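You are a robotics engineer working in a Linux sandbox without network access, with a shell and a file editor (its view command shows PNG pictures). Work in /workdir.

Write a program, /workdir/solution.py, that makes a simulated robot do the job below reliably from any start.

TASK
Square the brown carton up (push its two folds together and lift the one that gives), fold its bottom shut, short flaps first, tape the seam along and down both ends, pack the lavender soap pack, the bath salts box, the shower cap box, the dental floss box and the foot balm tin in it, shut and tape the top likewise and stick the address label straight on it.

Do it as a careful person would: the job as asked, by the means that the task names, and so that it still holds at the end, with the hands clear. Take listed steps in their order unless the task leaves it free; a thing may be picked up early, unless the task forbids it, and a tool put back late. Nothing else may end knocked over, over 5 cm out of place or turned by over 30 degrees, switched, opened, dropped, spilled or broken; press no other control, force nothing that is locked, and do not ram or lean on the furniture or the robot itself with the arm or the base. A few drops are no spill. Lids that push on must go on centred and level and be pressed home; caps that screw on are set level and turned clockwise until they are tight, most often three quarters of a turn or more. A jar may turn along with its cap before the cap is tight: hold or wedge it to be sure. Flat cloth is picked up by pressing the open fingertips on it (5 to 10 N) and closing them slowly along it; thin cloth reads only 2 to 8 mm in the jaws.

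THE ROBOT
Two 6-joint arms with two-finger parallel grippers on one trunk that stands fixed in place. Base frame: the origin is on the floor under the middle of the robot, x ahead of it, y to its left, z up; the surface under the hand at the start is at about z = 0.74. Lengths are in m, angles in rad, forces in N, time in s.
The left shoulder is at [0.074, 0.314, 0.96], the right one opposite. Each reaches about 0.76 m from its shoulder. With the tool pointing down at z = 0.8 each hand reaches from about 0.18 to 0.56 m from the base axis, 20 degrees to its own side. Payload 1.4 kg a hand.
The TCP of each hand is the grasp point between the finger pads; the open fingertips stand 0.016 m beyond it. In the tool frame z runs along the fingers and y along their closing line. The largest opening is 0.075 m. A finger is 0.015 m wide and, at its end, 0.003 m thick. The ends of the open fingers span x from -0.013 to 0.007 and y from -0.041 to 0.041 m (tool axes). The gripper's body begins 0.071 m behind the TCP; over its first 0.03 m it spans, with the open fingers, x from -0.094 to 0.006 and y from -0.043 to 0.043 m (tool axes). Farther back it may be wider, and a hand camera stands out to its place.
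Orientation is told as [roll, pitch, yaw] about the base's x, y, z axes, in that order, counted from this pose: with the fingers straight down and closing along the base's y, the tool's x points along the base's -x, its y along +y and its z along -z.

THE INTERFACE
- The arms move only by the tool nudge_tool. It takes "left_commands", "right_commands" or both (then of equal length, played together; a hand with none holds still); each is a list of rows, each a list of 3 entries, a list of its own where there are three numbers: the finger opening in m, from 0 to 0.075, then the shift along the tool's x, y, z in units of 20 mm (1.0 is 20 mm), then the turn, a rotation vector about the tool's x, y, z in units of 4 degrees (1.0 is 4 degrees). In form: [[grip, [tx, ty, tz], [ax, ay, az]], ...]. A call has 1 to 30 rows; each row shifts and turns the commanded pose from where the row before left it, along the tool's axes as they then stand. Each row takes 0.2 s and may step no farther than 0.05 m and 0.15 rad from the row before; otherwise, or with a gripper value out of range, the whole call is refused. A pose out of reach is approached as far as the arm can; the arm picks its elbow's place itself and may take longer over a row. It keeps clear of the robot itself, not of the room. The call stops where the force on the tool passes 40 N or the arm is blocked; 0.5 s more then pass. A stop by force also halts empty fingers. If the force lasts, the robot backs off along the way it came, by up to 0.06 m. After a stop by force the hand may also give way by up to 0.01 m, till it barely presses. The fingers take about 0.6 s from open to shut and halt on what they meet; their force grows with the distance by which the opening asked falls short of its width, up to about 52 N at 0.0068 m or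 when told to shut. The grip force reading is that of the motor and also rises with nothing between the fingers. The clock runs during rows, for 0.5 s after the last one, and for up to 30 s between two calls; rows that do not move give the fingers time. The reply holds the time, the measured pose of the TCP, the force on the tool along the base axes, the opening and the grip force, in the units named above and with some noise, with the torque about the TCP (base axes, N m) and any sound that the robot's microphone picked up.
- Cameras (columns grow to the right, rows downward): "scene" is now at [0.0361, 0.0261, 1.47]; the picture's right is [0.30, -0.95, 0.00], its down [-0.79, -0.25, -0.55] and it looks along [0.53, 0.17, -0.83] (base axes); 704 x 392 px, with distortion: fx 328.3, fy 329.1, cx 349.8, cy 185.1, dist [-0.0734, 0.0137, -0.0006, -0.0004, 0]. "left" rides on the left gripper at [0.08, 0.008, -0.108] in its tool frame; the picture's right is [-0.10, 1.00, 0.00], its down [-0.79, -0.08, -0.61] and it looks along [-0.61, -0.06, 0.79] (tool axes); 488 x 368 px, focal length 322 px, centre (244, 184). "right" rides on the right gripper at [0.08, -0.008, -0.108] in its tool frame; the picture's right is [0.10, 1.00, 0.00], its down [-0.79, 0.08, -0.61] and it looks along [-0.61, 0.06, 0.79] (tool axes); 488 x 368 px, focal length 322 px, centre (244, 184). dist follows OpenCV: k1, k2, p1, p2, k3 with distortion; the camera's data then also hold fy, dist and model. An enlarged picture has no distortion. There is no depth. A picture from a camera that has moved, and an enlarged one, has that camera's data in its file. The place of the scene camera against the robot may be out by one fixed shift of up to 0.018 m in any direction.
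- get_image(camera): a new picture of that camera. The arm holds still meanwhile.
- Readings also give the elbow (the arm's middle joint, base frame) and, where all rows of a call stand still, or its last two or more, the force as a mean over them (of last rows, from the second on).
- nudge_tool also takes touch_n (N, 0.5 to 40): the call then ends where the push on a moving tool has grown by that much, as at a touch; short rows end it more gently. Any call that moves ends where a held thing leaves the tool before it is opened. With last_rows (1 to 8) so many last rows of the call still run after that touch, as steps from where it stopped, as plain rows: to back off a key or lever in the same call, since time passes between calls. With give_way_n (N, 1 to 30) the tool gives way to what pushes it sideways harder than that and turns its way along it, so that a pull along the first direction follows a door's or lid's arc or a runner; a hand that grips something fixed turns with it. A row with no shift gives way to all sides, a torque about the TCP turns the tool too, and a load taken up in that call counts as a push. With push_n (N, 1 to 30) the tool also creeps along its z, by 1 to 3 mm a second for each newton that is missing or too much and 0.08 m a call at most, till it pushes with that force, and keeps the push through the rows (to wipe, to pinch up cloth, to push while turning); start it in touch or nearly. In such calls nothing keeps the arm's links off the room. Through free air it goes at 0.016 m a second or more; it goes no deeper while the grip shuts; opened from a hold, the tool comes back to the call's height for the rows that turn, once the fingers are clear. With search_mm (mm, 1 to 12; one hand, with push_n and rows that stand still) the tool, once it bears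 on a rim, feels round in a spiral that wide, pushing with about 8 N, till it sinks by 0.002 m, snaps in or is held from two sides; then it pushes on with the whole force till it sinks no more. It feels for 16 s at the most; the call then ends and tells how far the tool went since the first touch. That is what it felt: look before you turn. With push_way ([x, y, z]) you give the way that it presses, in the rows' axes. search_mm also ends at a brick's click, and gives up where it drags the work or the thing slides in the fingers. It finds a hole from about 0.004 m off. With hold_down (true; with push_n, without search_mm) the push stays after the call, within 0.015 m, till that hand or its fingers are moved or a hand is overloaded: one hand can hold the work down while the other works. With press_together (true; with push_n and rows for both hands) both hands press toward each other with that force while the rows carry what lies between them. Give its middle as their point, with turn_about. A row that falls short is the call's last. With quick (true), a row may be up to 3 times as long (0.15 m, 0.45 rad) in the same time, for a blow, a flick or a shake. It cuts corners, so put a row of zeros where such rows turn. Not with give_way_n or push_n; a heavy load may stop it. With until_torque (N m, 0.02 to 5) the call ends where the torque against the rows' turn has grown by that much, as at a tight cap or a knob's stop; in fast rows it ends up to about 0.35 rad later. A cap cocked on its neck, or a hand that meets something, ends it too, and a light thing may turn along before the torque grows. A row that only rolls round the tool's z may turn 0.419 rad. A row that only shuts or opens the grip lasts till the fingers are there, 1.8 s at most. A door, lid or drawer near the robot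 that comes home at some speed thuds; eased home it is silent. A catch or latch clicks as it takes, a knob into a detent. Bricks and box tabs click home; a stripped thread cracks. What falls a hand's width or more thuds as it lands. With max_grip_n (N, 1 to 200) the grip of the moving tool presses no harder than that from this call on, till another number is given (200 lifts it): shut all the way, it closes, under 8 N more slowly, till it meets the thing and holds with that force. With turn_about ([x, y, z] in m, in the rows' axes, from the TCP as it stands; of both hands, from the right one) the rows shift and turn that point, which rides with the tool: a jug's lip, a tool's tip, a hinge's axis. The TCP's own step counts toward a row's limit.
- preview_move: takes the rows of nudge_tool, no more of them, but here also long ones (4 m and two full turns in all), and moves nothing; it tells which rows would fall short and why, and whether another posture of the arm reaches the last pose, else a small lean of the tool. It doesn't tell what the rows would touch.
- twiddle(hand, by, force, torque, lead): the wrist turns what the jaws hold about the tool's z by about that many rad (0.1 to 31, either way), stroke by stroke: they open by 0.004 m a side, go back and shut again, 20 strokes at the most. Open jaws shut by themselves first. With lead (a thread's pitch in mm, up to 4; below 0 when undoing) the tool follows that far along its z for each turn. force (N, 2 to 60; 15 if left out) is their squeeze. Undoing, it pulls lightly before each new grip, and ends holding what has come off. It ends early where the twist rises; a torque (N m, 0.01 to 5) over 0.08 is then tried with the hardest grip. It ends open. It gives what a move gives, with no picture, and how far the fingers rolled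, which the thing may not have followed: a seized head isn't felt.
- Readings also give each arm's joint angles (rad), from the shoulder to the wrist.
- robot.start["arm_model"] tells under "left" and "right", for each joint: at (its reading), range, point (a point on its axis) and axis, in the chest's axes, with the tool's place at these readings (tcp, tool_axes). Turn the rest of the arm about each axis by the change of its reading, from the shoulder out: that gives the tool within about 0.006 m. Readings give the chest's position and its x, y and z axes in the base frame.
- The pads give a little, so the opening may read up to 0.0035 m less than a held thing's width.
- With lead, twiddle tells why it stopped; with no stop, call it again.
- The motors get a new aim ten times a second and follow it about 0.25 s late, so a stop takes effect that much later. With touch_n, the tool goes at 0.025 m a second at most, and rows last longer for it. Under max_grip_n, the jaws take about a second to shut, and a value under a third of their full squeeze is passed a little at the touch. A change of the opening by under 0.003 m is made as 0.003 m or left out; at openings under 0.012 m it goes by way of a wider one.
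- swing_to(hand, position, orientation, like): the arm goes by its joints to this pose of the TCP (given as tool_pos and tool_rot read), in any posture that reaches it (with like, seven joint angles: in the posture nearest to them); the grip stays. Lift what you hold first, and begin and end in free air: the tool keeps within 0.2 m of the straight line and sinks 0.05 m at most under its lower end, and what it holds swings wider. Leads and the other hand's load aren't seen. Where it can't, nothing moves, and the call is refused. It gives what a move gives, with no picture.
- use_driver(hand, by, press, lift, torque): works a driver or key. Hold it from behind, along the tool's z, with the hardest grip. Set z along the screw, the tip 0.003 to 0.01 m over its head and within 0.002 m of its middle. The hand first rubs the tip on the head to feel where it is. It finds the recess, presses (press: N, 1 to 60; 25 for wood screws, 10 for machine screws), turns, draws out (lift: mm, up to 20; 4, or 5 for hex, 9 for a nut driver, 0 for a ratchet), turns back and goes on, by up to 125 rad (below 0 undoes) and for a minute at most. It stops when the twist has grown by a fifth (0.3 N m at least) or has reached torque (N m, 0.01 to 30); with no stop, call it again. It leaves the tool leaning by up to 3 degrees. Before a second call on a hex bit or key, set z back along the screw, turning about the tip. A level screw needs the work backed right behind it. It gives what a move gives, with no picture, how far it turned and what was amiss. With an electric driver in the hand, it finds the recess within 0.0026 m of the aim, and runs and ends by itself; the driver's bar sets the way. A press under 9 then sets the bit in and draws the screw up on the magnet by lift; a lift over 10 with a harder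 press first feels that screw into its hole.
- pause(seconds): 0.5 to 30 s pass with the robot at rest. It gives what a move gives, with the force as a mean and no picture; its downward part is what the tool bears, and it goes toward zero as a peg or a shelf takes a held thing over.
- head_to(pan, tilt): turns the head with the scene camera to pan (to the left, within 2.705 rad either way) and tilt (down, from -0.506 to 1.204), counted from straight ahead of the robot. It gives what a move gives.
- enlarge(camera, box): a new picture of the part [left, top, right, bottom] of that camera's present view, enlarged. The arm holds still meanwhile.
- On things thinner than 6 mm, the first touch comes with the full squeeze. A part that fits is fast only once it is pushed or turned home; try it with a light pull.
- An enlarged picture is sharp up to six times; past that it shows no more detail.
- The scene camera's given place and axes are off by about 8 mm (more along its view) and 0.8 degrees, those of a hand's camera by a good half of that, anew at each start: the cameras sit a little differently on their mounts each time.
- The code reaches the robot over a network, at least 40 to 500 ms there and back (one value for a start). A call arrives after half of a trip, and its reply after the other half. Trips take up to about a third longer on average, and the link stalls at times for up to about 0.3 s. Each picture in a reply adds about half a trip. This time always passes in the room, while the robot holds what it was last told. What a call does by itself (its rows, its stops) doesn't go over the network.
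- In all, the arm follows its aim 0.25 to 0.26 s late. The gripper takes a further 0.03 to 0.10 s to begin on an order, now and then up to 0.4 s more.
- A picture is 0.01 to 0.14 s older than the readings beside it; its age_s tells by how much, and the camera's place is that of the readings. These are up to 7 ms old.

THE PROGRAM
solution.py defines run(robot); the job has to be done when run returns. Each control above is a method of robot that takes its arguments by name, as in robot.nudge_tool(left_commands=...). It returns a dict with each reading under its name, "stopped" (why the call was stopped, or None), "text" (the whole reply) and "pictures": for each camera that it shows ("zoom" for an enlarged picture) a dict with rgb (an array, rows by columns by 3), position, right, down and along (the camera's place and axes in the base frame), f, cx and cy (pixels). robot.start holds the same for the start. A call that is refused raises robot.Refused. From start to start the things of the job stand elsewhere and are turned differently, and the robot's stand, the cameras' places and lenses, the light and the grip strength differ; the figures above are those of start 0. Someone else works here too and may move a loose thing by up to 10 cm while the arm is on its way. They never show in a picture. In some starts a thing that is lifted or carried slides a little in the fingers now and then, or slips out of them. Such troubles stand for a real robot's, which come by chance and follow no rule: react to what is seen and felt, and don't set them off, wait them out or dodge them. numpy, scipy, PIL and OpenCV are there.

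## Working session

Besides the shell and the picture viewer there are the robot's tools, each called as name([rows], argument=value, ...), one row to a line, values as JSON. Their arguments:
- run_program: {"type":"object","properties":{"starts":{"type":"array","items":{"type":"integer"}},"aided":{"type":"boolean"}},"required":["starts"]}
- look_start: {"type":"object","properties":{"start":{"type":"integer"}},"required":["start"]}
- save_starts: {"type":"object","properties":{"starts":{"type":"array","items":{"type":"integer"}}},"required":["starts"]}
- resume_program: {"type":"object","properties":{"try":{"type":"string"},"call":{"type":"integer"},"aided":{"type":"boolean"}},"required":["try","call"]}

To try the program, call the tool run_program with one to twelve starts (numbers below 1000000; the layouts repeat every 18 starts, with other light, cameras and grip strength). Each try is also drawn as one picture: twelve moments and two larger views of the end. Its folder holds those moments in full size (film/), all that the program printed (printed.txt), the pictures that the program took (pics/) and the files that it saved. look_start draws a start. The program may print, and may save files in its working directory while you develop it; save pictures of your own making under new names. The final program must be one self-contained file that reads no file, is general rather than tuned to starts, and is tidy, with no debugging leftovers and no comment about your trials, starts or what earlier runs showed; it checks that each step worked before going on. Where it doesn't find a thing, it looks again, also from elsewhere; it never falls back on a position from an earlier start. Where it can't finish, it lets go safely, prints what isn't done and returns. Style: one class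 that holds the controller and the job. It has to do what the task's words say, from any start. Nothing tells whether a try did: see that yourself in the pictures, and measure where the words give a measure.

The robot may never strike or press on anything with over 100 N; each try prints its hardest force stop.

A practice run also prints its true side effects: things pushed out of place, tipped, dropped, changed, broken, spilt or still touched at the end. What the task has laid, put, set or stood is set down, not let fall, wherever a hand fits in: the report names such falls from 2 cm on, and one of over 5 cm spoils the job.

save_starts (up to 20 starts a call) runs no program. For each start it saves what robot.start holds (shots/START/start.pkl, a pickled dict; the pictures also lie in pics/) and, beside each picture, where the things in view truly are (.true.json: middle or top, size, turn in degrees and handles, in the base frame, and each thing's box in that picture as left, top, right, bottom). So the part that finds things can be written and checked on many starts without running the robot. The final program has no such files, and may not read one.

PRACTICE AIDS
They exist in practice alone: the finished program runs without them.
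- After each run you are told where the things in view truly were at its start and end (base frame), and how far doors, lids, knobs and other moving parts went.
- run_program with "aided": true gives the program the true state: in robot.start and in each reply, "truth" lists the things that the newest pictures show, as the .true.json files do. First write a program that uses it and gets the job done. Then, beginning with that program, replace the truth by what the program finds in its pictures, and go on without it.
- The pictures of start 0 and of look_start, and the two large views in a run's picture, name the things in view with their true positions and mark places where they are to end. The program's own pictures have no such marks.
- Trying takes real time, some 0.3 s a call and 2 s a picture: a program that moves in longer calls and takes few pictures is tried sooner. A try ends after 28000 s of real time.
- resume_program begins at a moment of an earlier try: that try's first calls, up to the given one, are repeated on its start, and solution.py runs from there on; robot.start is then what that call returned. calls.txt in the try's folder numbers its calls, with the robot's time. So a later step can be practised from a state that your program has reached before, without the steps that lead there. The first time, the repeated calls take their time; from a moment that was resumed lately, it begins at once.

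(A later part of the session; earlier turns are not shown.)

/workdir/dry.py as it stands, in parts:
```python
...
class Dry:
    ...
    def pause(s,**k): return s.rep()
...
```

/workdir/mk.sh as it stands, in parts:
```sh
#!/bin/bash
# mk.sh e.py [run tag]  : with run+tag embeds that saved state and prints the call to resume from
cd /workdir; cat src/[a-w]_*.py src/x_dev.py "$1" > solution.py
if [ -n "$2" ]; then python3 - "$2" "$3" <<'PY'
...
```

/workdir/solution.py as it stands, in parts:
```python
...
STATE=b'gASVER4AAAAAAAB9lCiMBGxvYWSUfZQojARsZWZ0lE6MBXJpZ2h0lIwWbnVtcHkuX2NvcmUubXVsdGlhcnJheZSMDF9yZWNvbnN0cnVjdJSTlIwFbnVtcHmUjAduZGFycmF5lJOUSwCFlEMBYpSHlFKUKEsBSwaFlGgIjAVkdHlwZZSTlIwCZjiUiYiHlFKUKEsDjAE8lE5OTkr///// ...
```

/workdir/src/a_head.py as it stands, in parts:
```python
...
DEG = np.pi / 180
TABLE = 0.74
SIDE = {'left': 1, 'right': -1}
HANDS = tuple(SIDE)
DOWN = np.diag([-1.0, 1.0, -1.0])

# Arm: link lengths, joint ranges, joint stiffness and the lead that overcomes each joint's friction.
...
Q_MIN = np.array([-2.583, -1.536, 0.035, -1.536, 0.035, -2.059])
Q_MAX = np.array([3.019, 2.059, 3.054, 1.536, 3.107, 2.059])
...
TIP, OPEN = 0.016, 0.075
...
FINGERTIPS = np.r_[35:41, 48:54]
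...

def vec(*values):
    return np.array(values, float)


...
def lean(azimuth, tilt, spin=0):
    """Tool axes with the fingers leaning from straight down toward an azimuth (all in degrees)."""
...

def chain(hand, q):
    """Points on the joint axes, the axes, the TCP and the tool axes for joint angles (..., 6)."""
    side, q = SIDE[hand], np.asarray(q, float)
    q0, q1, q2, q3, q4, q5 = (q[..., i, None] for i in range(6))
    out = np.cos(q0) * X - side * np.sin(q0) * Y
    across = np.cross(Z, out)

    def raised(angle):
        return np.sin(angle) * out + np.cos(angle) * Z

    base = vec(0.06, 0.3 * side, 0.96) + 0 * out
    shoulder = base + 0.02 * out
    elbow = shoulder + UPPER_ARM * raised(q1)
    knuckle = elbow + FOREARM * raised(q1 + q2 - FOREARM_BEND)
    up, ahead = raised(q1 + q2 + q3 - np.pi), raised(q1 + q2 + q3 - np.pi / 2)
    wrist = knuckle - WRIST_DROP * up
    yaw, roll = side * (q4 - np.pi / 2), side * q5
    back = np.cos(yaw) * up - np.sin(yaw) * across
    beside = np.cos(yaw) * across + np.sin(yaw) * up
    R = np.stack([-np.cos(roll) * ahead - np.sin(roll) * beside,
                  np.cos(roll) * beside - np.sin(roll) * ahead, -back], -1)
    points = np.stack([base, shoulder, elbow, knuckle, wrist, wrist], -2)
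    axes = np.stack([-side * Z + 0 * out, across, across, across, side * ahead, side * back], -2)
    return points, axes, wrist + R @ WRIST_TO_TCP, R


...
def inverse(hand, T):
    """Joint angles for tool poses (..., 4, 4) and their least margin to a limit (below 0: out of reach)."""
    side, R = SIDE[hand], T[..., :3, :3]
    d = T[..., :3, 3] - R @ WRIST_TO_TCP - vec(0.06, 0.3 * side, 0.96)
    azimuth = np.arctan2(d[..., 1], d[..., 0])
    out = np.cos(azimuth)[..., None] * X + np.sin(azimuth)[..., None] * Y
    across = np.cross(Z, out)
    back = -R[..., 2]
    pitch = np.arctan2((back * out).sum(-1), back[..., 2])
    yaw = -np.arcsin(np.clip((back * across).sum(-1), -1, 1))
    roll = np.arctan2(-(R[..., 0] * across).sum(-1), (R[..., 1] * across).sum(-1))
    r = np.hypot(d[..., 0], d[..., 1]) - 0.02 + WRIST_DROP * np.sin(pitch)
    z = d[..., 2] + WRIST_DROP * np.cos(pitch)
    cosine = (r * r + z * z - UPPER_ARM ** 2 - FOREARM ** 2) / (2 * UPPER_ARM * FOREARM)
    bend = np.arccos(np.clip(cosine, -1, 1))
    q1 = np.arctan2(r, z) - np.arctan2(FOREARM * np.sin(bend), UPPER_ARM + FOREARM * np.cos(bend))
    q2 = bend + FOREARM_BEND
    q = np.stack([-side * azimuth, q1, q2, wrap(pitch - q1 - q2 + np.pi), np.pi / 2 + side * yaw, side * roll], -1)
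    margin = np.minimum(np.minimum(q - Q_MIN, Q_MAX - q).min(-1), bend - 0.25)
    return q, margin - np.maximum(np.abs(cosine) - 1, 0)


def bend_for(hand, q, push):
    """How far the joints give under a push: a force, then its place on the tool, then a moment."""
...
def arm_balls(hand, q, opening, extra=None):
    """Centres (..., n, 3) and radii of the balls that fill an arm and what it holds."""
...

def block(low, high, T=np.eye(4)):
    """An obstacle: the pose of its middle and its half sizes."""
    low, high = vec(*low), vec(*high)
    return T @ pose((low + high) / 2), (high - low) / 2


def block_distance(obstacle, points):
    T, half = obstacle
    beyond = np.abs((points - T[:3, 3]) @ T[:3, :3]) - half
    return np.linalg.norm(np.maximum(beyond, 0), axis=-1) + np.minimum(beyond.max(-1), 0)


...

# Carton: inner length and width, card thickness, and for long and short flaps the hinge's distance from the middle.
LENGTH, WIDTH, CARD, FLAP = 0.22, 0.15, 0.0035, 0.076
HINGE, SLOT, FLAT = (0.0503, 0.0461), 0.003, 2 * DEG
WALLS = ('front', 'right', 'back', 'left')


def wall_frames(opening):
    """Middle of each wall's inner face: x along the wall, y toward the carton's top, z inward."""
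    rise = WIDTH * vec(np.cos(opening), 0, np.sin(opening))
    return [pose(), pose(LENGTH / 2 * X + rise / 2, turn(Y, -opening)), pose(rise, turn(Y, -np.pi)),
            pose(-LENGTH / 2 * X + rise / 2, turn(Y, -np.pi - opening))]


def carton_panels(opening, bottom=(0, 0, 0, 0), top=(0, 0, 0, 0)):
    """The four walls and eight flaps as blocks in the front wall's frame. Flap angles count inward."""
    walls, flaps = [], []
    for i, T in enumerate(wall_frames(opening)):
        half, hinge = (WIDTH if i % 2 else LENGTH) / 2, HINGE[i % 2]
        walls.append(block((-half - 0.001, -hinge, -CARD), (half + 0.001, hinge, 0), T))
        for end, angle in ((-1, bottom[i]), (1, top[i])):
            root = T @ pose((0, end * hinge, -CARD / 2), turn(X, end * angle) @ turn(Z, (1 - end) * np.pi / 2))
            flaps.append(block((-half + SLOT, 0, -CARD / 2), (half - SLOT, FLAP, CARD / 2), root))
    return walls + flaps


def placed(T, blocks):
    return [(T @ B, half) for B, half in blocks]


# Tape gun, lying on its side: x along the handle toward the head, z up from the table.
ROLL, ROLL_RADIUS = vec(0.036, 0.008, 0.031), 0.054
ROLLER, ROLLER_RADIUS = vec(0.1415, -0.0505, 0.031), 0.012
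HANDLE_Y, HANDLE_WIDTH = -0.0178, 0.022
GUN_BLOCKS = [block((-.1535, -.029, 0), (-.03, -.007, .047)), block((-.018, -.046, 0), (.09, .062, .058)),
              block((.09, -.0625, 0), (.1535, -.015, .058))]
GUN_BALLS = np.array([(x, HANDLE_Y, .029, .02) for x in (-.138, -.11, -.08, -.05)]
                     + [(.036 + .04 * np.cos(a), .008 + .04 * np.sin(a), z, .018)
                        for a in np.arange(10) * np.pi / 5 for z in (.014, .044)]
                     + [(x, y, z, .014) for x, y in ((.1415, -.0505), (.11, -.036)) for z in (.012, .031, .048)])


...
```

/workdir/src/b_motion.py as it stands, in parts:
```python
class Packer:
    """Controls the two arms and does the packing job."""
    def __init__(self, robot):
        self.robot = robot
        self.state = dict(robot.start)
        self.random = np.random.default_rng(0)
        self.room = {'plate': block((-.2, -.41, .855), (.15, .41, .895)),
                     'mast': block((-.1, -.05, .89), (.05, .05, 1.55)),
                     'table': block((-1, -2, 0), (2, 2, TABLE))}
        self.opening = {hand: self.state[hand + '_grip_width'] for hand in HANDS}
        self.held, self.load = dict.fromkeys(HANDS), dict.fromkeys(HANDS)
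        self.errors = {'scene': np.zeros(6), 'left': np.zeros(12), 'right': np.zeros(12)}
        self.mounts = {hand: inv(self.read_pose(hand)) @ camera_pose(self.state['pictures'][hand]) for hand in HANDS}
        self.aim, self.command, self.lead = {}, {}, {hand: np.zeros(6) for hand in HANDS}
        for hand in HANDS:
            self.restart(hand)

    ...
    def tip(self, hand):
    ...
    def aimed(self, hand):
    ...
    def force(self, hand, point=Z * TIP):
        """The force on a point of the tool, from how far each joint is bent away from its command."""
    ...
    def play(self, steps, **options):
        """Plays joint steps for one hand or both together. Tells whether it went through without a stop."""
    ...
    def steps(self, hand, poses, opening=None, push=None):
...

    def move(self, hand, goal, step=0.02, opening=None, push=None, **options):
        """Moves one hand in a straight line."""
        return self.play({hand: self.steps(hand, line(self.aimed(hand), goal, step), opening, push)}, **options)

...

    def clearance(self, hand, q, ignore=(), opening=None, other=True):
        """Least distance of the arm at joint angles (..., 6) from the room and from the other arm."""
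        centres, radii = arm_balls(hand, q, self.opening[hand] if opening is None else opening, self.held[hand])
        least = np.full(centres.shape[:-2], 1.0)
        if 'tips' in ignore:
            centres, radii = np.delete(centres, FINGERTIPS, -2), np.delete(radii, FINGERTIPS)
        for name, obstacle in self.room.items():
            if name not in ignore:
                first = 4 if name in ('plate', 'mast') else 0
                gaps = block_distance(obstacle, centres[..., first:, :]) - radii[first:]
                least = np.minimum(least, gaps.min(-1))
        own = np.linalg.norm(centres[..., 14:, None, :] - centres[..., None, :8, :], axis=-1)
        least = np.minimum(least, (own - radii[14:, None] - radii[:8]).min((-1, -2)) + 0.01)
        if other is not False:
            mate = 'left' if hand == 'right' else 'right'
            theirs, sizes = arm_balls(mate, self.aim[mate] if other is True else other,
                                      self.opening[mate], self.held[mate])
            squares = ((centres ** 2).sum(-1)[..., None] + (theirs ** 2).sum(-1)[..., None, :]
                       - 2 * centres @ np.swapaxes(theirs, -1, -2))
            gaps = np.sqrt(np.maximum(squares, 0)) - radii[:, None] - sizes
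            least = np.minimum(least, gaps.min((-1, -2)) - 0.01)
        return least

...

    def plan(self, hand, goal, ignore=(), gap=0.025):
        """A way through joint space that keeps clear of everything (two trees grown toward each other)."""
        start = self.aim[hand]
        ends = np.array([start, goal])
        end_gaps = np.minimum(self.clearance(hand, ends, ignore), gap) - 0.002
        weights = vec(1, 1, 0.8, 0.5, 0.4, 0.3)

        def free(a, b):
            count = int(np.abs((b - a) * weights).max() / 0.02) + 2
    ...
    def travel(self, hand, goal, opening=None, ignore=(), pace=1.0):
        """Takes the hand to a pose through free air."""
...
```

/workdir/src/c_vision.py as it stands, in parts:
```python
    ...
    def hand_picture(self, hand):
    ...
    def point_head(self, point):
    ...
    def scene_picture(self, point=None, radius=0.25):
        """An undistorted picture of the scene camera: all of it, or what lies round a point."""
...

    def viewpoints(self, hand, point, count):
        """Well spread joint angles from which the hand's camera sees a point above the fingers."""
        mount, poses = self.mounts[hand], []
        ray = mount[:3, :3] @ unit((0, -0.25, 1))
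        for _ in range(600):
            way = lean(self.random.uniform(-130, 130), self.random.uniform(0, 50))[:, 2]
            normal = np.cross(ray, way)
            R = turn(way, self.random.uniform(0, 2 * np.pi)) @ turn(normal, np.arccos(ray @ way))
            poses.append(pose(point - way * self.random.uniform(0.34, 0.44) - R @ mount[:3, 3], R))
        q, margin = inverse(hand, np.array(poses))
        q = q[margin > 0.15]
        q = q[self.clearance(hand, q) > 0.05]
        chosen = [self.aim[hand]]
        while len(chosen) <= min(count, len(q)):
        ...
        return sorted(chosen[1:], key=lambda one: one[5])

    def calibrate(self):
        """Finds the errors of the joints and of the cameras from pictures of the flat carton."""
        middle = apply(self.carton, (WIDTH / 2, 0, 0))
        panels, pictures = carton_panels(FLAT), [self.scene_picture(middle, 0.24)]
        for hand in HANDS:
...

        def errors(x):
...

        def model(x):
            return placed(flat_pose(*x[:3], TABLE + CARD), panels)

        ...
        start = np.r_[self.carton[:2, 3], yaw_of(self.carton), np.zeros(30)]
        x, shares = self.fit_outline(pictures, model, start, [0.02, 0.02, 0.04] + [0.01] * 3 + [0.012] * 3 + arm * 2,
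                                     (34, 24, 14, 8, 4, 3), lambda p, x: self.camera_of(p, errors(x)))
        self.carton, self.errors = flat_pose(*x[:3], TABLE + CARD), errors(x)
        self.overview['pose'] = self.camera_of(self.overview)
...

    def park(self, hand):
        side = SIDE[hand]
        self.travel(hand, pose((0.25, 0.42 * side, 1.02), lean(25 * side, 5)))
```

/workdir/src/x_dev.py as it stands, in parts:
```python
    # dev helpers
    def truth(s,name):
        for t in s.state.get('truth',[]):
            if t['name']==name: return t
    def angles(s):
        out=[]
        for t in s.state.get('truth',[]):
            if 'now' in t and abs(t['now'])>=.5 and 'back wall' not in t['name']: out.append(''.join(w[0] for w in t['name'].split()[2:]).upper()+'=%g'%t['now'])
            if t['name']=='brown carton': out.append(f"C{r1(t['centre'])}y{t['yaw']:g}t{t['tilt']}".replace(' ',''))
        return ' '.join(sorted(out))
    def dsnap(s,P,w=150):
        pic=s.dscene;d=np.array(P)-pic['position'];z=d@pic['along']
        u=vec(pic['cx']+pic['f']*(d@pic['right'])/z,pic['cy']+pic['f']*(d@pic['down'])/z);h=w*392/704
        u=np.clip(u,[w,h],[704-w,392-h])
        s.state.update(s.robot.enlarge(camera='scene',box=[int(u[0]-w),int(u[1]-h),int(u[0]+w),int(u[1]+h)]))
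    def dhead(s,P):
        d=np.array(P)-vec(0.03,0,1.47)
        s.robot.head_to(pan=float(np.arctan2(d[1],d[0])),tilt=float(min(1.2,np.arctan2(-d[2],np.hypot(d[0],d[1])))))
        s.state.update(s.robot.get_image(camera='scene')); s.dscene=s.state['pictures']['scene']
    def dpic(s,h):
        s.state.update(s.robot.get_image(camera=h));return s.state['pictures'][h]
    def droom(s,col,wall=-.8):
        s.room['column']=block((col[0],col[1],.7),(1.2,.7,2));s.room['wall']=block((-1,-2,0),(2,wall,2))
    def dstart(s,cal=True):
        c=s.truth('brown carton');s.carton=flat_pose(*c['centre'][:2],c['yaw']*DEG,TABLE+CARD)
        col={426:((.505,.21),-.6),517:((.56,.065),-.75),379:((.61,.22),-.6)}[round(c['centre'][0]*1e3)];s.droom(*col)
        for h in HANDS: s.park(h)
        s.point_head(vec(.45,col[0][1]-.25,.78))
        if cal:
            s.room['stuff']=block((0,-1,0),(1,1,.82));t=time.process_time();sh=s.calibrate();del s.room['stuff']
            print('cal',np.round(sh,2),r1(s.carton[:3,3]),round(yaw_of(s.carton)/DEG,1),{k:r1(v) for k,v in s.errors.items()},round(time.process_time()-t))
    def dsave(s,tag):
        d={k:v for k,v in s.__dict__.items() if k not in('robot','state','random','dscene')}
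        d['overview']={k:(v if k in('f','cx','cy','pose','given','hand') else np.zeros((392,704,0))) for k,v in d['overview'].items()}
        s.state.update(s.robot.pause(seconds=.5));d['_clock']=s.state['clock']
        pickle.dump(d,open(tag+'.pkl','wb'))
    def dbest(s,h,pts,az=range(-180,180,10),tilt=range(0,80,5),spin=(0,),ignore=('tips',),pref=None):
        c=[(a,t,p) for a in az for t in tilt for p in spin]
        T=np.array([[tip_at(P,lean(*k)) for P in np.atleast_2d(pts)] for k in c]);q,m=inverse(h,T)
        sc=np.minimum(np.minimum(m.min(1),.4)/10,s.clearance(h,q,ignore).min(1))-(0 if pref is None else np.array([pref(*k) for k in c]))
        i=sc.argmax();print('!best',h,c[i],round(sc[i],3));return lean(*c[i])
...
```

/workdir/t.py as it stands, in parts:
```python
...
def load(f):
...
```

```bash
cd /workdir && cp -r src src_old && python3 - <<'EOF'
import re
p='src/a_head.py';s=open(p).read()
a=s.index('def vec(');b=s.index('def chain(')
s=s[:a]+'''# Geometry. Nearly all of it also works on arrays of points, angles and poses.

def vec(*values):
    return np.stack(np.broadcast_arrays(*values), -1).astype(float)


def unit(v):
    return np.asarray(v, float) / np.linalg.norm(v, axis=-1, keepdims=True)


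def from_rotvec(w):
    return Rotation.from_rotvec(np.reshape(w, (-1, 3))).as_matrix().reshape(np.shape(w) + (3,))


def rotvec(R):
    return Rotation.from_matrix(R.reshape(-1, 3, 3)).as_rotvec().reshape(R.shape[:-1])


def wrap(angle, period=360):
    return (angle + period / 2) % period - period / 2


def pose(p=(0, 0, 0), R=np.eye(3)):
    T = np.zeros(np.broadcast_shapes(np.shape(p)[:-1], R.shape[:-2]) + (4, 4))
    T[..., :3, :3], T[..., :3, 3], T[..., 3, 3] = R, p, 1
    return T


def moved(x, y, z):
    return pose(vec(x, y, z))


def spun(axis, degrees):
    return pose(R=from_rotvec(np.multiply.outer(degrees, axis) * DEG))


def flat_pose(x, y, yaw, z=TABLE):
    return moved(x, y, z) @ spun(Z, yaw)


def place(T):
    return T[..., :3, 3]


def yaw_of(T):
    return np.arctan2(T[..., 1, 0], T[..., 0, 0]) / DEG


def inv(T):
    return np.linalg.inv(T)


def apply(T, points):
    points = np.asarray(points, float)
    return points @ np.swapaxes(T[..., :3, :3], -1, -2) + (place(T) if points.ndim == 1 else place(T)[..., None, :])


def raised(T, height):
    return moved(0, 0, height) @ T


def leaning(azimuth, tilt, spin=0):
    """A tool pose with the fingertips at the origin, leaning from straight down toward an azimuth."""
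    return spun(Z, azimuth) @ spun(-Y, tilt) @ pose(R=DOWN) @ spun(-Z, spin) @ moved(0, 0, -TIP)


def between(start, end, share):
    share = np.asarray(share, float)[..., None]
    w = rotvec((inv(start) @ end)[..., :3, :3])
    return pose(place(start) + share * (place(end) - place(start)), start[..., :3, :3] @ from_rotvec(share * w))


def line(start, end, step=0.02, turn_step=0.1):
    """Poses along the straight way from start to end, without start."""
    change = inv(start) @ end
    count = np.ceil(max(np.linalg.norm(place(change)) / step, np.linalg.norm(rotvec(change[:3, :3])) / turn_step, 1))
    return between(start, end, np.arange(1, count + 1) / count)


def joined(*ways):
    """One way (..., poses, 4, 4) out of several, one after the other."""
    ways = [way[None] if way.ndim == 2 else way for way in ways]
    front = np.broadcast_shapes(*(way.shape[:-3] for way in ways))
    return np.concatenate([np.broadcast_to(way, front + way.shape[-3:]) for way in ways], -3)


'''+s[b:]
s=s.replace('def raised(angle):','def risen(angle):').replace('raised(q1','risen(q1')
s=s.replace('wrap(pitch - q1 - q2 + np.pi)','wrist').replace("    q = np.stack([-side * azimuth","    wrist = wrap(pitch - q1 - q2 + np.pi, 2 * np.pi)\n    q = np.stack([-side * azimuth")
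s=s.replace("np.abs((points - T[:3, 3]) @ T[:3, :3]) - half","np.abs((points - place(T)[..., None, :]) @ T[..., :3, :3]) - half")
a=s.index('# Carton: inner');b=s.index('def placed(')
s=s[:a]+'''# Carton: inner length and width, card thickness, and for long and short flaps the hinge's distance from the middle.
# Its frame lies in its middle: x along the long walls, z toward the end that is worked on.
# The shear is the angle between the front wall and the left one: 2 degrees when flat, 90 when square.
LENGTH, WIDTH, CARD, FLAP = 0.22, 0.15, 0.0035, 0.076
HINGE, SLOT, FLAT = (0.0503, 0.0461), 0.003, 2.0
FRONT, RIGHT, BACK, LEFT = range(4)
UPPER, LOWER = range(2)


def wall_frame(shear, wall):
    """The middle of a wall's inner face: x along the wall, y inward."""
    if wall % 2:
        return spun(Z, 90 * wall - 90) @ moved(LENGTH / 2, 0, 0) @ spun(Z, shear)
    return spun(Z, 90 * wall) @ pose(-WIDTH / 2 * vec(np.cos(shear * DEG), np.sin(shear * DEG), 0))


def flap_frame(shear, wall, angle, end=UPPER):
    """The middle of a flap's hinge: x along it, z toward the flap's edge. The angle counts inward."""
    return wall_frame(shear, wall) @ spun(Y, 180 * end) @ moved(0, -CARD / 2, HINGE[wall % 2]) @ spun(-X, angle)


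def carton_panels(shear, flaps=np.zeros((2, 4))):
    """The four walls, the upper flaps and the lower flaps as blocks."""
    halves = [LENGTH / 2, WIDTH / 2] * 2
    walls = [block((-half - 0.001, -CARD, -HINGE[i % 2]), (half + 0.001, 0, HINGE[i % 2]), wall_frame(shear, i))
             for i, half in enumerate(halves)]
    return walls + [block((SLOT - half, -CARD / 2, 0), (half - SLOT, CARD / 2, FLAP),
                          flap_frame(shear, i, flaps[end][i], end))
                    for end in (UPPER, LOWER) for i, half in enumerate(halves)]


def lying(x, y, yaw):
    """The frame of the flat carton on the table."""
    return flat_pose(x, y, yaw, TABLE + CARD + WIDTH / 2 * np.sin(FLAT * DEG)) @ spun(X, 90)


def flap_grip(along, depth, side, skew):
    """The tool in a flap's frame, with the fingertips so deep over its edge. side's sign puts the camera."""
    return moved(along, 0, FLAP - depth) @ leaning(90 + 90 * np.sign(side), skew)


'''+s[b:]
open(p,'w').write(s)

p='src/b_motion.py';s=open(p).read()
s=s.replace("""{'plate': block((-.2, -.41, .855), (.15, .41, .895)),
                     'mast': block((-.1, -.05, .89), (.05, .05, 1.55)),
                     'table': block((-1, -2, 0), (2, 2, TABLE))}""","""{'robot': [block((-.2, -.41, .855), (.15, .41, .895)), block((-.1, -.05, .89), (.05, .05, 1.55))],
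                     'table': [block((-1, -2, 0), (2, 2, TABLE))]}""")
a=s.index('    def clearance(');b=s.index('    def plan(')
s=s[:a]+'''    def clearance(self, hand, q, ignore=(), opening=None, other=True, more=()):
        """Least distance of the arm at joint angles (..., 6) from the room, from more blocks and from the other arm."""
        centres, radii = arm_balls(hand, q, self.opening[hand] if opening is None else opening, self.held[hand])
        least = np.full(centres.shape[:-2], 1.0)
        if 'tips' in ignore:
            centres, radii = np.delete(centres, FINGERTIPS, -2), np.delete(radii, FINGERTIPS)
        for name, blocks in {**self.room, 'more': more}.items():
            first = 4 if name == 'robot' else 0
            for obstacle in () if name in ignore else blocks:
                least = np.minimum(least, (block_distance(obstacle, centres[..., first:, :]) - radii[first:]).min(-1))
        least = np.minimum(least, ball_gap(centres[..., 14:, :], radii[14:], centres[..., :8, :], radii[:8]) + 0.01)
        if other is not False:
            mate = OTHER[hand]
            theirs = arm_balls(mate, self.aim[mate] if other is True else other, self.opening[mate], self.held[mate])
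            least = np.minimum(least, ball_gap(centres, radii, *theirs) - 0.01)
        return least

    def rate(self, hand, ways, ignore=('tips',), push=None, **options):
        """How much room each of some ways (..., poses, 4, 4) leaves: to obstacles, and to joint limits (a tenth)."""
        q, margin = inverse(hand, ways)
        room = np.minimum(margin / 10, self.clearance(hand, q, ignore, **options))
        if push is not None:
            q = q + bend_for(hand, q, push)
            limits = np.minimum(q - Q_MIN, Q_MAX - q).min(-1) / 10
            options['more'] = ()
            room = np.minimum(np.minimum(room, limits), self.clearance(hand, q, set(self.room) - {'robot'}, **options))
        return room.min(-1)

    def search(self, rating, ranges, count=200, rounds=6):
        """The numbers within their ranges that rate best, and that rate: random trials, ever nearer to the best."""
        low, high = np.array(ranges, float).T
        kept, rates = np.empty((0, len(low))), np.empty(0)
        for k in range(-3, rounds):
            fresh = self.random.uniform(low, high, (count, len(low)))
            if k >= 0:
                scatter = self.random.normal(size=fresh.shape) * (high - low) * 0.15 * 0.1 ** (k / rounds)
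                fresh = np.clip(self.random.choice(kept, count) + scatter, low, high)
            kept, rates = np.vstack([kept, fresh]), np.r_[rates, rating(*fresh.T[..., None])]
            best = np.argsort(-rates)[:count // 10]
            kept, rates = kept[best], rates[best]
        return kept[0], rates[0]

'''+s[b:]
open(p,'w').write(s)
p='src/a_head.py';s=open(p).read()
s=s.replace("HANDS = tuple(SIDE)\n","HANDS = tuple(SIDE)\nOTHER = {'left': 'right', 'right': 'left'}\n")
s=s.replace('''def block(low''','''def ball_gap(centres, radii, others, sizes):
    squares = ((centres ** 2).sum(-1)[..., None] + (others ** 2).sum(-1)[..., None, :]
               - 2 * centres @ np.swapaxes(others, -1, -2))
    return (np.sqrt(np.maximum(squares, 0)) - radii[:, None] - sizes).min((-1, -2))


def block(low''')
open(p,'w').write(s)

p='src/c_vision.py';s=open(p).read()
a=s.index("        mount, poses = self.mounts[hand], []");b=s.index("        q = q[margin > 0.15]")
s=s[:a]+'''        draw = self.random.uniform((-130, 0, 0, 0.34), (130, 50, 360, 0.44), (600, 4)).T
        q, margin = inverse(hand, self.looking(hand, point, *draw))
'''+s[b:]
s=s.replace('''    def viewpoints(''','''    def looking(self, hand, point, azimuth, tilt, spin, distance):
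        """The tool pose from which the hand's camera sees a point above the fingers, looking in a given way."""
        camera = pose(point) @ leaning(azimuth, tilt, spin) @ moved(0, 0, TIP - distance) @ spun(X, -14)
        return camera @ inv(self.mounts[hand])

    def viewpoints(''')
s=s.replace("middle = apply(self.carton, (WIDTH / 2, 0, 0))","middle = place(self.carton)")
s=s.replace("placed(flat_pose(*x[:3], TABLE + CARD), panels)","placed(lying(*x[:3]), panels)").replace("[0.02, 0.02, 0.04]","[0.02, 0.02, 2.3]").replace("flat_pose(*x[:3], TABLE + CARD), errors(x)","lying(*x[:3]), errors(x)")
s=s.replace("pose((0.25, 0.42 * side, 1.02), lean(25 * side, 5))","moved(0.25, 0.42 * side, 1.0) @ leaning(25 * side, 5)")
open(p,'w').write(s)

open('src/x_dev.py','w').write('''    # dev helpers
    def truth(s,name):
        for t in s.state.get('truth',[]):
            if t['name']==name: return t
    def angles(s):
        out=[]
        for t in s.state.get('truth',[]):
            if 'now' in t and abs(t['now'])>=.5 and 'back wall' not in t['name']: out.append(''.join(w[0] for w in t['name'].split()[2:]).upper()+'=%g'%t['now'])
            if t['name']=='brown carton': out.append(f"C{r1(t['centre'])}y{t['yaw']:g}t{t['tilt']}".replace(' ',''))
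        return ' '.join(sorted(out))
    def droom(s,col,wall=-.8):
        s.room['column']=[block((col[0],col[1],.7),(1.2,.7,2))];s.room['wall']=[block((-1,-2,0),(2,wall,2))]
    def dthings(s):
        for t in s.robot.start['truth']:
            n=t['name']
            if 'size' in t and 'carton' not in n and 'now' not in t:
                T=flat_pose(*t['centre'][:2],t['yaw']);z=vec(*t['size'])/2
                if 'gun' in n: s.room['gun']=placed(T,GUN_BLOCKS);s.gun=T
                elif 'label' in n: s.room['feeder']=[block((-.045,-.062,0),(.045,.062,.078),T)]
                else: s.room[n]=[block((-z[0],-z[1],0),(z[0],z[1],2*z[2]),T)]
    def dstart(s,cal=True):
        c=s.truth('brown carton');s.carton=lying(*c['centre'][:2],c['yaw'])@moved(.075,0,0)
        col={426:((.505,.21),-.6),517:((.56,.065),-.75),379:((.61,.22),-.6)}[round(c['centre'][0]*1e3)];s.droom(*col)
        for h in HANDS: s.park(h)
        s.point_head(vec(.45,col[0][1]-.25,.78))
        if cal:
            s.room['stuff']=[block((0,-1,0),(1,1,.82))];t=time.process_time();sh=s.calibrate();del s.room['stuff']
            print('cal',np.round(sh,2),r1(s.carton[:3,3]),round(yaw_of(s.carton),1),{k:r1(v) for k,v in s.errors.items()},round(time.process_time()-t))
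    def dsave(s,tag):
        d={k:v for k,v in s.__dict__.items() if k not in('robot','state','random','dscene','wp')}
        d['overview']={k:(v if k in('f','cx','cy','pose','given','hand') else np.zeros((392,704,0))) for k,v in d['overview'].items()}
        s.state.update(s.robot.pause(seconds=.5));d['_clock']=s.state['clock']
        pickle.dump(d,open(tag+'.pkl','wb'))
    def dcheck(s):
        (c,r),(d,t)=[arm_balls(h,inverse(h,s.command[h])[0],s.opening[h]) for h in HANDS]
        g=ball_gap(c,r,d,t)
        m=min(inverse(h,s.command[h])[1] for h in HANDS)
        p=min((block_distance(o,a[4:])-b[4:]).min() for o in s.room['robot'] for a,b in((c,r),(d,t)))
        f=sys._getframe()
        while f.f_back and f.f_code.co_name in('dcheck','play','move','follow'):f=f.f_back
        if g<.012 or m<.012 or p<.008: print('!cmdgap',r1([g,m,p]),f.f_code.co_name,f.f_lineno)
    def dload(s):
        import base64
        s.load=dict.fromkeys(HANDS);s.__dict__.update(pickle.loads(base64.b64decode(STATE)))
        if 'plate' in s.room:
            s.room={k:[v] for k,v in s.room.items()};s.room['robot']=s.room.pop('plate')+s.room.pop('mast')
            s.carton=lying(*s.carton[:2,3],yaw_of(s.carton))@moved(.075,0,0);s.shear=FLAT;s.flaps=np.zeros((2,4))
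    def rep(s,t,w=.22,P=None,C=None):
        C=s.carton if C is None else C
        if w: s.scene_picture(place(C) if P is None else P,w)
        print(t,*[f"{h[0]}{r1(apply(inv(C),s.tip(h)))}F{r1(s.force(h)@C[:3,:3],1)}w{s.state[h+'_grip_width']*1e3:.1f}".replace(' ','') for h in HANDS],s.angles(),s.state['stopped'][:60] if s.state.get('stopped') else '')

import pickle,json,time,sys
np.set_printoptions(precision=4,suppress=True,linewidth=170)
def r1(a,k=1e3): return [int(round(float(x)*k)) for x in np.ravel(a)]
def resume(robot):
    s=Packer.__new__(Packer);s.robot=robot;s.state=dict(robot.start);s.random=np.random.default_rng(0);s.dload();return s
''')
EOF
python3 - <<'EOF'
import json,glob
for i in (7,):
    t=json.load(open(glob.glob('/workdir/shots/%d/pics/*scene.true.json'%i)[0]))
    if isinstance(t,dict): t=[v for v in t.values() if isinstance(v,list)][0]
    for x in t: print({k:v for k,v in x.items() if k!='box'})
EOF
cat top.py | head -30; cat t.py | head -20
```

```text
{'name': 'brown carton', 'centre': [0.426, 0.039, 0.742], 'size': [0.22, 0.101, 0.004], 'yaw': -92.0, 'tilt': 0, 'foot_top_z': [0.74, 0.743]}
{'name': 'lavender soap pack', 'centre': [0.353, 0.226, 0.754], 'size': [0.075, 0.05, 0.028], 'yaw': 92.0, 'tilt': 0, 'foot_top_z': [0.74, 0.768]}
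{'name': 'brown carton inside', 'top': [0.381, 0.041, 0.818], 'size': [0.208, 0.138], 'yaw': -92.0}
{'name': 'bath salts box', 'centre': [0.33, 0.336, 0.759], 'size': [0.07, 0.045, 0.038], 'yaw': 92.0, 'tilt': 0, 'foot_top_z': [0.74, 0.778]}
{'name': 'shower cap box', 'centre': [0.433, 0.288, 0.751], 'size': [0.062, 0.045, 0.022], 'yaw': -112.0, 'tilt': 0, 'foot_top_z': [0.74, 0.762]}
{'name': 'dental floss box', 'centre': [0.385, 0.445, 0.75], 'size': [0.05, 0.045, 0.02], 'yaw': 28.0, 'tilt': 0, 'foot_top_z': [0.74, 0.76]}
{'name': 'foot balm tin', 'centre': [0.248, 0.269, 0.752], 'size': [0.051, 0.051, 0.025], 'yaw': 164.0, 'tilt': 0, 'foot_top_z': [0.74, 0.765]}
{'name': 'address label', 'centre': [0.635, -0.202, 0.815], 'size': [0.076, 0.114, 0.0], 'yaw': -69.0, 'tilt': 0, 'foot_top_z': [0.814, 0.816]}
{'name': 'blue tape gun', 'centre': [0.433, -0.408, 0.769], 'size': [0.307, 0.125, 0.058], 'yaw': -7.0, 'tilt': 0, 'foot_top_z': [0.74, 0.798], 'handles': [[0.338, -0.413, 0.769]]}
{'name': 'brown carton left bottom flap', 'centre': [0.342, 0.078, 0.748], 'handles': [[0.311, 0.055, 0.749]], 'moves': 'turns', 'axis': [-0.04, -1.0, 0.03], 'pivot': [0.38, 0.076, 0.748], 'now': 0.0, 'shut_open': [90.0, 0.0]}
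{'name': 'brown carton right bottom flap', 'centre': [0.333, -0.142, 0.744], 'handles': [[0.304, -0.117, 0.744]], 'moves': 'turns', 'axis': [0.04, 1.0, -0.03], 'pivot': [0.371, -0.144, 0.744], 'now': -0.0, 'shut_open': [90.0, 0.0]}
{'name': 'brown carton left wall', 'centre': [0.427, 0.074, 0.748], 'moves': 'turns', 'axis': [-1.0, 0.04, 0.0], 'pivot': [0.424, -0.001, 0.749], 'now': 2.0, 'shut_open': [90.0, 0.0]}
{'name': 'brown carton front bottom flap', 'centre': [0.337, 0.043, 0.742], 'handles': [[0.309, 0.08, 0.742]], 'moves': 'turns', 'axis': [0.04, 1.0, 0.0], 'pivot': [0.375, 0.041, 0.742], 'now': 0.0, 'shut_open': [90.0, 0.0]}
{'name': 'brown carton right wall', 'centre': [0.418, -0.146, 0.744], 'moves': 'turns', 'axis': [-1.0, 0.04, 0.0], 'pivot': [0.421, -0.071, 0.743], 'now': 2.0, 'shut_open': [90.0, 0.0]}
{'name': 'brown carton back bottom flap', 'centre': [0.331, -0.107, 0.751], 'handles': [[0.299, -0.141, 0.751]], 'moves': 'turns', 'axis': [-0.04, -1.0, 0.0], 'pivot': [0.369, -0.109, 0.751], 'now': 0.0, 'shut_open': [90.0, 0.0]}
{'name': 'brown carton back wall', 'centre': [0.419, -0.111, 0.751], 'moves': 'turns', 'axis': [-1.0, 0.04, 0.0], 'pivot': [0.415, -0.221, 0.749], 'now': 178.0, 'shut_open': [90.0, 0.0]}
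exec(open('/workdir/t.py').read())
def truth(i):
    t=json.load(open(glob.glob(f'/workdir/shots/{i}/pics/*scene.true.json')[0]))
    if isinstance(t,dict): t=[v for v in t.values() if isinstance(v,list)][0]
    return {x['name']:x for x in t}
def topview(p,res=.004,x0=.1,x1=.9,y0=-.85,y1=.6,z=TABLE):
    xs,ys=np.arange(x1,x0,-res),np.arange(y1,y0,-res)
    P=np.stack(np.broadcast_arrays(xs[:,None],ys[None],z),-1)
    c=apply(inv(camera_pose(p)),P);x,y=c[...,0]/c[...,2],c[...,1]/c[...,2];r2=x*x+y*y
    d=p.get('dist');d=np.zeros(5) if d is None else d
    k=1+d[0]*r2+d[1]*r2*r2
    px=np.stack([p['cx']+p['f']*x*k,p['cy']+p.get('fy',p['f'])*y*k],-1)-.5
    return sample(p['rgb'],px)
if __name__=='__main__':
    tiles=[]
    for i in range(18):
        im=topview(Fake(i).start['pictures']['scene']);im=(255*(im/255)**.6).astype(np.uint8).copy()
        for x in np.arange(.2,.9,.1): cv2.line(im,(0,int((.9-x)/.004)),(6,int((.9-x)/.004)),(255,255,0))
        for y in (.3,0,-.3,-.6): cv2.line(im,(int((.6-y)/.004),193),(int((.6-y)/.004),200),(255,255,0))
        cv2.putText(im,str(i),(10,20),0,.6,(255,0,0),2);tiles.append(im)
        t=truth(i);f=lambda n:(' '.join(f"{v*1e3:.0f}" for v in t[n]['centre'][:2])+f" {t[n]['yaw']:.0f}") if n in t else '-'
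        print(i,'C',f('brown carton'),'| L',f('address label'),'| G',f('blue tape gun'),'| goods ymin',min([round(t[n]['centre'][1]*1e3) for n in t if n.split()[-1] in('pack','box','tin')] or [0]))
    tiles+=[tiles[0]*0]*2
    Image.fromarray(np.vstack([np.hstack(tiles[k:k+4]) for k in range(0,20,4)])).save('/workdir/v/a.png')
import glob
exec(''.join(open(f).read() for f in sorted(glob.glob('/workdir/src/[a-x]_*.py'))))
from PIL import Image
def load(f):
    p=json.load(open(f.replace('.png','.json')))
    p={k:(np.array(v) if isinstance(v,list) else v) for k,v in p.items()}
    p['rgb']=np.array(Image.open(f).convert('RGB'));return p
class Fake:
    def __init__(s,i): s.start=pickle.load(open(f'/workdir/shots/{i}/start.pkl','rb'))
def lastfile(n,run='*'): return sorted(glob.glob(f'/workdir/runs/{run}*/**/{n}',recursive=True))[-1]
```

```bash
cd /workdir && python3 - <<'EOF'
p='src/a_head.py';s=open(p).read()
a=s.index('def lying(');b=s.index('def flap_grip(')
s=s[:a]+'''def standing(x, y, yaw, tilt=90.0, lift=0.0):
    """The carton's frame when it stands on its lower flaps, or, while flat, leans at a tilt from the table."""
    height = (HINGE[0] + FLAP) * np.sin(tilt * DEG) + (CARD + WIDTH / 2 * np.sin(FLAT * DEG)) * np.cos(tilt * DEG)
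    return flat_pose(x, y, yaw, TABLE + height + lift) @ spun(X, 90 - tilt)


def lying(x, y, yaw):
    return standing(x, y, yaw, 0.0)


def carton_points(carton, shear):
    """Points spread over the walls and the straight flaps."""
    grid = vec(np.linspace(-0.5, 0.25, 4)[:, None], 0, vec(-0.126, -0.05, 0.05, 0.126)).reshape(-1, 3)
    return np.concatenate([apply(carton @ wall_frame(shear, wall), grid * ((LENGTH, WIDTH)[wall % 2], 0, 1))
                           for wall in range(4)], -2)


def glide(keys, counts):
    """Values that go straight from each key (a list of numbers) to the next, in so many steps."""
    keys = [vec(*key) for key in keys]
    keys = [key[None] if key.ndim == 1 else key for key in keys]
    parts = [a + (b - a) * np.arange(1, n + 1)[:, None] / n for a, b, n in zip(keys, keys[1:], counts)]
    return np.moveaxis(np.concatenate(parts, -2), -1, 0)


'''+s[b:]
open(p,'w').write(s)
p='src/b_motion.py';s=open(p).read()
s=s.replace('''    def search(self''','''    def free_space(self, points, ignore=()):
        """How far points (..., poses, n, 3) stay from the things on the table."""
        return np.min([block_distance(obstacle, points).min((-1, -2)) for name, blocks in self.room.items()
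                       for obstacle in blocks if name != 'table' and name not in ignore], 0)

    def search(self''')
s=s.replace('''    def move(self''','''    def follow(self, hand, poses, opening=None, push=None, **options):
        return self.play({hand: self.steps(hand, poses, opening, push)}, **options)

    def grip(self, hand, opening, **options):
        self.follow(hand, [self.aimed(hand)] * 2, opening, **options)

    def move(self''')
s=s.replace("return self.play({hand: self.steps(hand, line(self.aimed(hand), goal, step), opening, push)}, **options)","return self.follow(hand, line(self.aimed(hand), goal, step), opening, push, **options)")
open(p,'w').write(s)
open('src/d_square.py','w').write('''    # ---------------------------------------------------------------- squaring the carton up

    def panels(self):
        return placed(self.carton, carton_panels(self.shear, self.flaps))

    def under_hinge(self):
        """The table under the middle of the flat carton's back flap's hinge: y away from its edge, z up."""
        middle = place(self.carton @ flap_frame(FLAT, BACK, 0))
        return flat_pose(*middle[:2], yaw_of(self.carton))

    def raise_flap(self):
        """Pinches the back flap between a fingertip at its hinge and one at its edge, and bends it up."""
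        frame = self.under_hinge()

        def contact(side, opening):
            return vec(0.003, -np.sign(side) * opening / 2, TIP)

        def pinch(along, side, skew, roll, opening=0.071):
            rolled = frame @ moved(0, 0, 0.008) @ spun(-X, roll) @ moved(along, -0.0052, 0.0036 - 0.04 * along)
            tool = spun(X, 7) @ leaning(90 + 90 * np.sign(side), skew)
            return rolled @ tool @ pose(Z * TIP - contact(side, opening))

        def rating(along, side, skew, roll):
            room = self.rate('right', pinch(along, side, skew, roll * vec(0, 0.5, 1)), push=-20 * Z, opening=OPEN)
            return np.minimum(room, 0.006) * 1e4 + roll[:, 0] - 0.1 * np.abs(skew[:, 0] - 15)

        (along, side, skew, roll), rate = self.search(rating, [(-0.01, 0.055), (-1, 1), (0, 30), (25, 60)])
        print('!pinch', r1([along]), r1([side, skew, roll, rate], 1))
        start, press = pinch(along, side, skew, 0, OPEN), np.r_[-20 * Z, contact(side, 0.071)]
        self.travel('right', raised(start, 0.025), OPEN)
        self.follow('right', raised(start, vec(0.018, 0.011, 0.006, 0.003, 0.001, 0)))
        self.move('right', start, push=np.r_[-20 * Z, contact(side, OPEN)])
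        self.move('right', pinch(along, side, skew, 0), opening=0.064, push=press, max_grip_n=12)
        self.play({'right': [step for angle in np.r_[np.linspace(3, roll, int(roll / 3)), [roll] * 10] for step in
                             self.steps('right', [pinch(along, side, skew, angle)],
                                        push=np.r_[press, -frame[:3, 0] * angle / 150])]})
        self.rep('roll',0)
        self.move('right', self.aimed('right'), opening=OPEN, max_grip_n=200)
        self.move('right', raised(self.aimed('right') @ moved(0, 0, -0.04), 0.02))
        self.flaps[UPPER, BACK] = -0.48 * (roll - 9)

    def scoop(self, along, side, skew, lean):
        """The tool at the raised back flap for a given opening, and the depth to which it takes the flap."""
        rest = -self.flaps[UPPER, BACK] * DEG
        edge = vec(-FLAP * np.cos(rest) - 0.002, 0.0087 + FLAP * np.sin(rest))
        lowest = 0.0105 + 0.008 * np.abs(np.sin(skew * DEG))
        depth = np.minimum((edge[1] - lowest) / np.cos(lean * DEG), 0.03)
        frame = self.under_hinge() @ moved(-along, *edge) @ spun(X, lean)

        def tool(opening):
            return frame @ moved(0, opening / 2, -depth) @ leaning(90 + 90 * np.sign(side), skew)

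        return tool, depth

    def holds(self, values, grips):
        """The carton's frame and the hands' poses for values of (x, y, yaw, tilt, lift, shear, front, back flap)."""
        carton, shear = standing(*values[:5]), values[5]
        return carton, {hand: carton @ flap_frame(shear, wall, values[6 + wall // 2]) @ grips[hand]
                        for hand, wall in (('left', FRONT), ('right', BACK))}

    def plan_squaring(self):
        """Chooses the two grips and the way of the carton from lying flat to standing, bent well past square."""
        lying_at = [*place(self.carton)[:2], yaw_of(self.carton), 0, 0, FLAT, 0]

        def layout(along, side, skew, lean, left_along, left_side, left_skew, x, y, yaw, tilt, gap, turn, more, splay):
            tool, depth = self.scoop(along, side, skew, lean)
            grips = {'right': flap_grip(along, depth, -side, skew),
                     'left': flap_grip(left_along, 0.026, left_side, left_skew)}
            keys = [lying_at + [lean - 90], [x, y, yaw, tilt, 0, FLAT, 0, -gap],
                    [x, y, yaw + turn, 90, 0.012, 50, -splay, -splay],
                    [x, y, yaw + turn + more, 90, 0.012, OVERBEND, -splay, -splay]]
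            return tool, grips, keys

        def rating(*choice):
            tool, grips, keys = layout(*choice)
            values = glide(keys, (3, 2, 3))
            carton, poses = self.holds(values, grips)
            flaps = placed(carton, carton_panels(values[5], [[values[6], 0, values[7], 0], [0] * 4])[4:8])
            shared = [(T[:, 2:], half) for T, half in flaps]
            right = inverse('right', poses['right'][:, 2:])[0]
            return np.min([
                self.rate('right', joined(tool(0.05), raised(tool(0.05), 0.03)), opening=0.05, other=False),
                self.rate('right', poses['right'], (), opening=0, other=False, more=flaps[:2] + flaps[3:]),
                self.rate('left', poses['left'][:, 2:], (), opening=0, other=right, more=shared[1:]),
                self.rate('left', poses['left'][:, 2:3] @ moved(0, 0, vec(0, -0.05)), (), opening=0.025,
                          other=right[:, :1]),
                self.free_space(carton_points(carton, values[5])) - 0.01], 0)

        self.opening['right'] = 0
        x, y = place(self.carton)[:2]
        least_lean = max(20, 57 + self.flaps[UPPER, BACK])
        choice, rate = self.search(rating, [(-0.085, -0.02), (-1, 1), (-30, 30), (least_lean, 60),
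                                            (0.045, 0.09), (-1, 1), (-25, 25), (0.3, 0.5), (y - 0.12, y + 0.12),
                                            (-130, -40), (40, 80), (35, 60), (-70, 20), (-110, 0), (0, 25)], 300, 12)
        self.opening['right'] = OPEN
        print('!plan', r1(choice[[0, 4, 7, 8]]), r1(choice[[1, 5]] > 0, 1), r1(choice[[2, 3, 6, 9, 10, 11, 12, 13, 14]], 1), r1([rate]))
        return layout(*choice)
''')
s=open('src/a_head.py').read().replace("FRONT, RIGHT, BACK, LEFT =","OVERBEND = 150.0\nFRONT, RIGHT, BACK, LEFT =");open('src/a_head.py','w').write(s)
EOF
cat > e.py <<'EOF'
def run(robot):
    s=resume(robot);s.dthings()
    s.raise_flap();s.rep('up')
    t=time.time();tool,grips,keys=s.plan_squaring();print('!t',time.time()-t)
EOF
./mk.sh e.py 029 cal && time python3 dry.py 7
```

```text
/workdir/runs/029_start7 61.1 ['32 61.1 s pause']
!pinch [-10] [1, 30, 55, 114]
roll l[-447,261,193]F[0,4,0]w75.0 r[81,-38,57]F[0,1,0]w64.0 C[426,39,742]y-92t0 LW=2 RW=2 

 "/workdir/solution.py", line 915, in run
    s.raise_flap();s.rep('up')
    ~~~~~~~~~~~~^^ "/workdir/solution.py", line 797, in raise_flap
    self.move('right', raised(self.aimed('right') @ moved(0, 0, -0.04), 0.02))
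    ~~~~~~~~~^^^^^^^^^^^^^^^^^^^^^^^^^^^^^^^^^^^^^^^^^^^^^^^^^^^^^^^^^^^^^^^^^ "/workdir/solution.py", line 501, in move
    return self.follow(hand, line(self.aimed(hand), goal, step), opening, push, **options)
           ~~~~~~~~~~~^^^^^^^^^^^^^^^^^^^^^^^^^^^^^^^^^^^^^^^^^^^^^^^^^^^^^^^^^^^^^^^^^^^^ "/workdir/solution.py", line 494, in follow
    return self.play({hand: self.steps(hand, poses, opening, push)}, **options)
                            ~~~~~~~~~~^^^^^^^^^^^^^^^^^^^^^^^^^^^^ "/workdir/solution.py", line 490, in steps
    raise Trouble(f'the {hand} hand cannot reach that far')
<run_path>.Trouble: the right hand cannot reach that far

real	0m0.940s
user	0m0.965s
sys	0m0.113s
```

```bash
cd /workdir && python3 - <<'EOF'
p='src/d_square.py';s=open(p).read()
s=s.replace("self.move('right', raised(self.aimed('right') @ moved(0, 0, -0.04), 0.02))","self.move('right', raised(pinch(along, side, skew, 0.6 * roll, OPEN), 0.035))")
open(p,'w').write(s)
EOF
./mk.sh e.py 029 cal && time python3 dry.py 7
```

```text
/workdir/runs/029_start7 61.1 ['32 61.1 s pause']
dry ok 7 calls ['!pinch [-10] [1, 30, 55, 114]', '!plan [-28, 76, 421, -16] [1, 1] [8, 38, 23, -130, 50, 49, -37, -35, 20] [24]', '!t 7.459746360778809']
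real	0m8.291s
user	0m7.916s
sys	0m0.548s
```

```bash
cd /workdir && cat >> src/d_square.py <<'EOF'

    def shear_now(self, grips):
        """The shear that follows from where the two hands hold the front and the back flap."""
        front, back = (self.tool(hand) @ inv(grips[hand]) for hand in HANDS)
        across, along = place(back) - place(front), unit(front[:3, 0] - back[:3, 0])
        return np.arctan2(np.linalg.norm(np.cross(across, along)), across @ along) / DEG

    def carry(self, values, grips, effort=0.0):
        """Both hands carry the carton through values (see holds) and shear it with an effort in N."""
        carton, poses = self.holds(values, grips)
        way = (carton @ spun(Z, values[5]))[:, :3, 1] * np.reshape(effort, (-1, 1))
        steps = {hand: [self.steps(hand, [T], push=np.r_[-SIDE[hand] * force + 0.5 * Z, 0, 0, FLAP - 0.01])[0]
                        for T, force in zip(poses[hand], way)] for hand in HANDS}
        self.carton = carton[-1]
        return self.play(steps)

    def square_up(self):
        self.raise_flap()
        self.rep('up')
        tool, grips, keys = self.plan_squaring()
        self.travel('right', raised(tool(0.05), 0.03) , 0.05)
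        back = -0.012 * self.under_hinge()[:3, 1]
        self.follow('right', joined(line(self.aimed('right'), pose(back) @ tool(0.05), 0.008),
                                    line(pose(back) @ tool(0.05), tool(0.05), 0.004)))
        self.rep('under')
        flat = self.holds(glide([keys[0]] * 2, [1]), grips)[1]['right'][0]
        self.play({'right': [self.steps('right', [T], opening)[0] for T, opening in
                             [(tool(0.04), 0.04), (tool(0.03), 0.03), (tool(0.022), 0.022),
                              (between(tool(0.022), flat, 0.5), 0.013), (flat, 0), (flat, 0)]]})
        self.rep('shut')
        carton, poses = self.holds(glide(keys[:2], [16]), grips)
        self.follow('right', poses['right'], push=np.r_[0.5 * Z, 0, 0, 0.06])
        self.carton = carton[-1]
        self.flaps[UPPER, BACK] = keys[1][7]
        self.rep('tilt');self.dsave('tilt')
        self.room['carton'] = self.panels()
        self.travel('left', poses['left'][-1] @ moved(0, 0, -0.05), 0.025)
        del self.room['carton']
        self.hand_picture('left')
        self.move('left', poses['left'][-1], 0.008)
        self.grip('left', 0)
        self.rep('both')
        self.carry(glide(keys[1:3], [12]), grips, np.linspace(1, 2.5, 12));self.rep(round(self.shear_now(grips)))
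        values, effort = glide(keys[2:], [20]), 3.0
        self.carry(values, grips, effort)
        for _ in range(4):
            self.rep((round(self.shear_now(grips)),round(effort,1)),0 if _ else .22)
            effort += 0.2 * (OVERBEND - self.shear_now(grips))
            self.carry(values[:, [-1] * 10], grips, effort)
        self.rep((round(self.shear_now(grips)),round(effort,1)))
        self.grips,self.keys=grips,keys;self.dsave('over')
        self.carry(values[:, -1:6:-1], grips, np.linspace(effort, 0, 13));self.rep(round(self.shear_now(grips)))
        self.grip('right',0.03);self.rep('free')
EOF
cat > e.py <<'EOF'
def run(robot):
    s=resume(robot);s.dthings()
    s.square_up()
EOF
./mk.sh e.py 029 cal && time python3 dry.py 7
```

```text
/workdir/runs/029_start7 61.1 ['32 61.1 s pause']
dry ok 22 calls ['!pinch [-10] [1, 30, 55, 114]', '!plan [-28, 76, 421, -16] [1, 1] [8, 38, 23, -130, 50, 49, -37, -35, 20] [24]']
real	0m8.758s
user	0m8.380s
sys	0m0.549s
```

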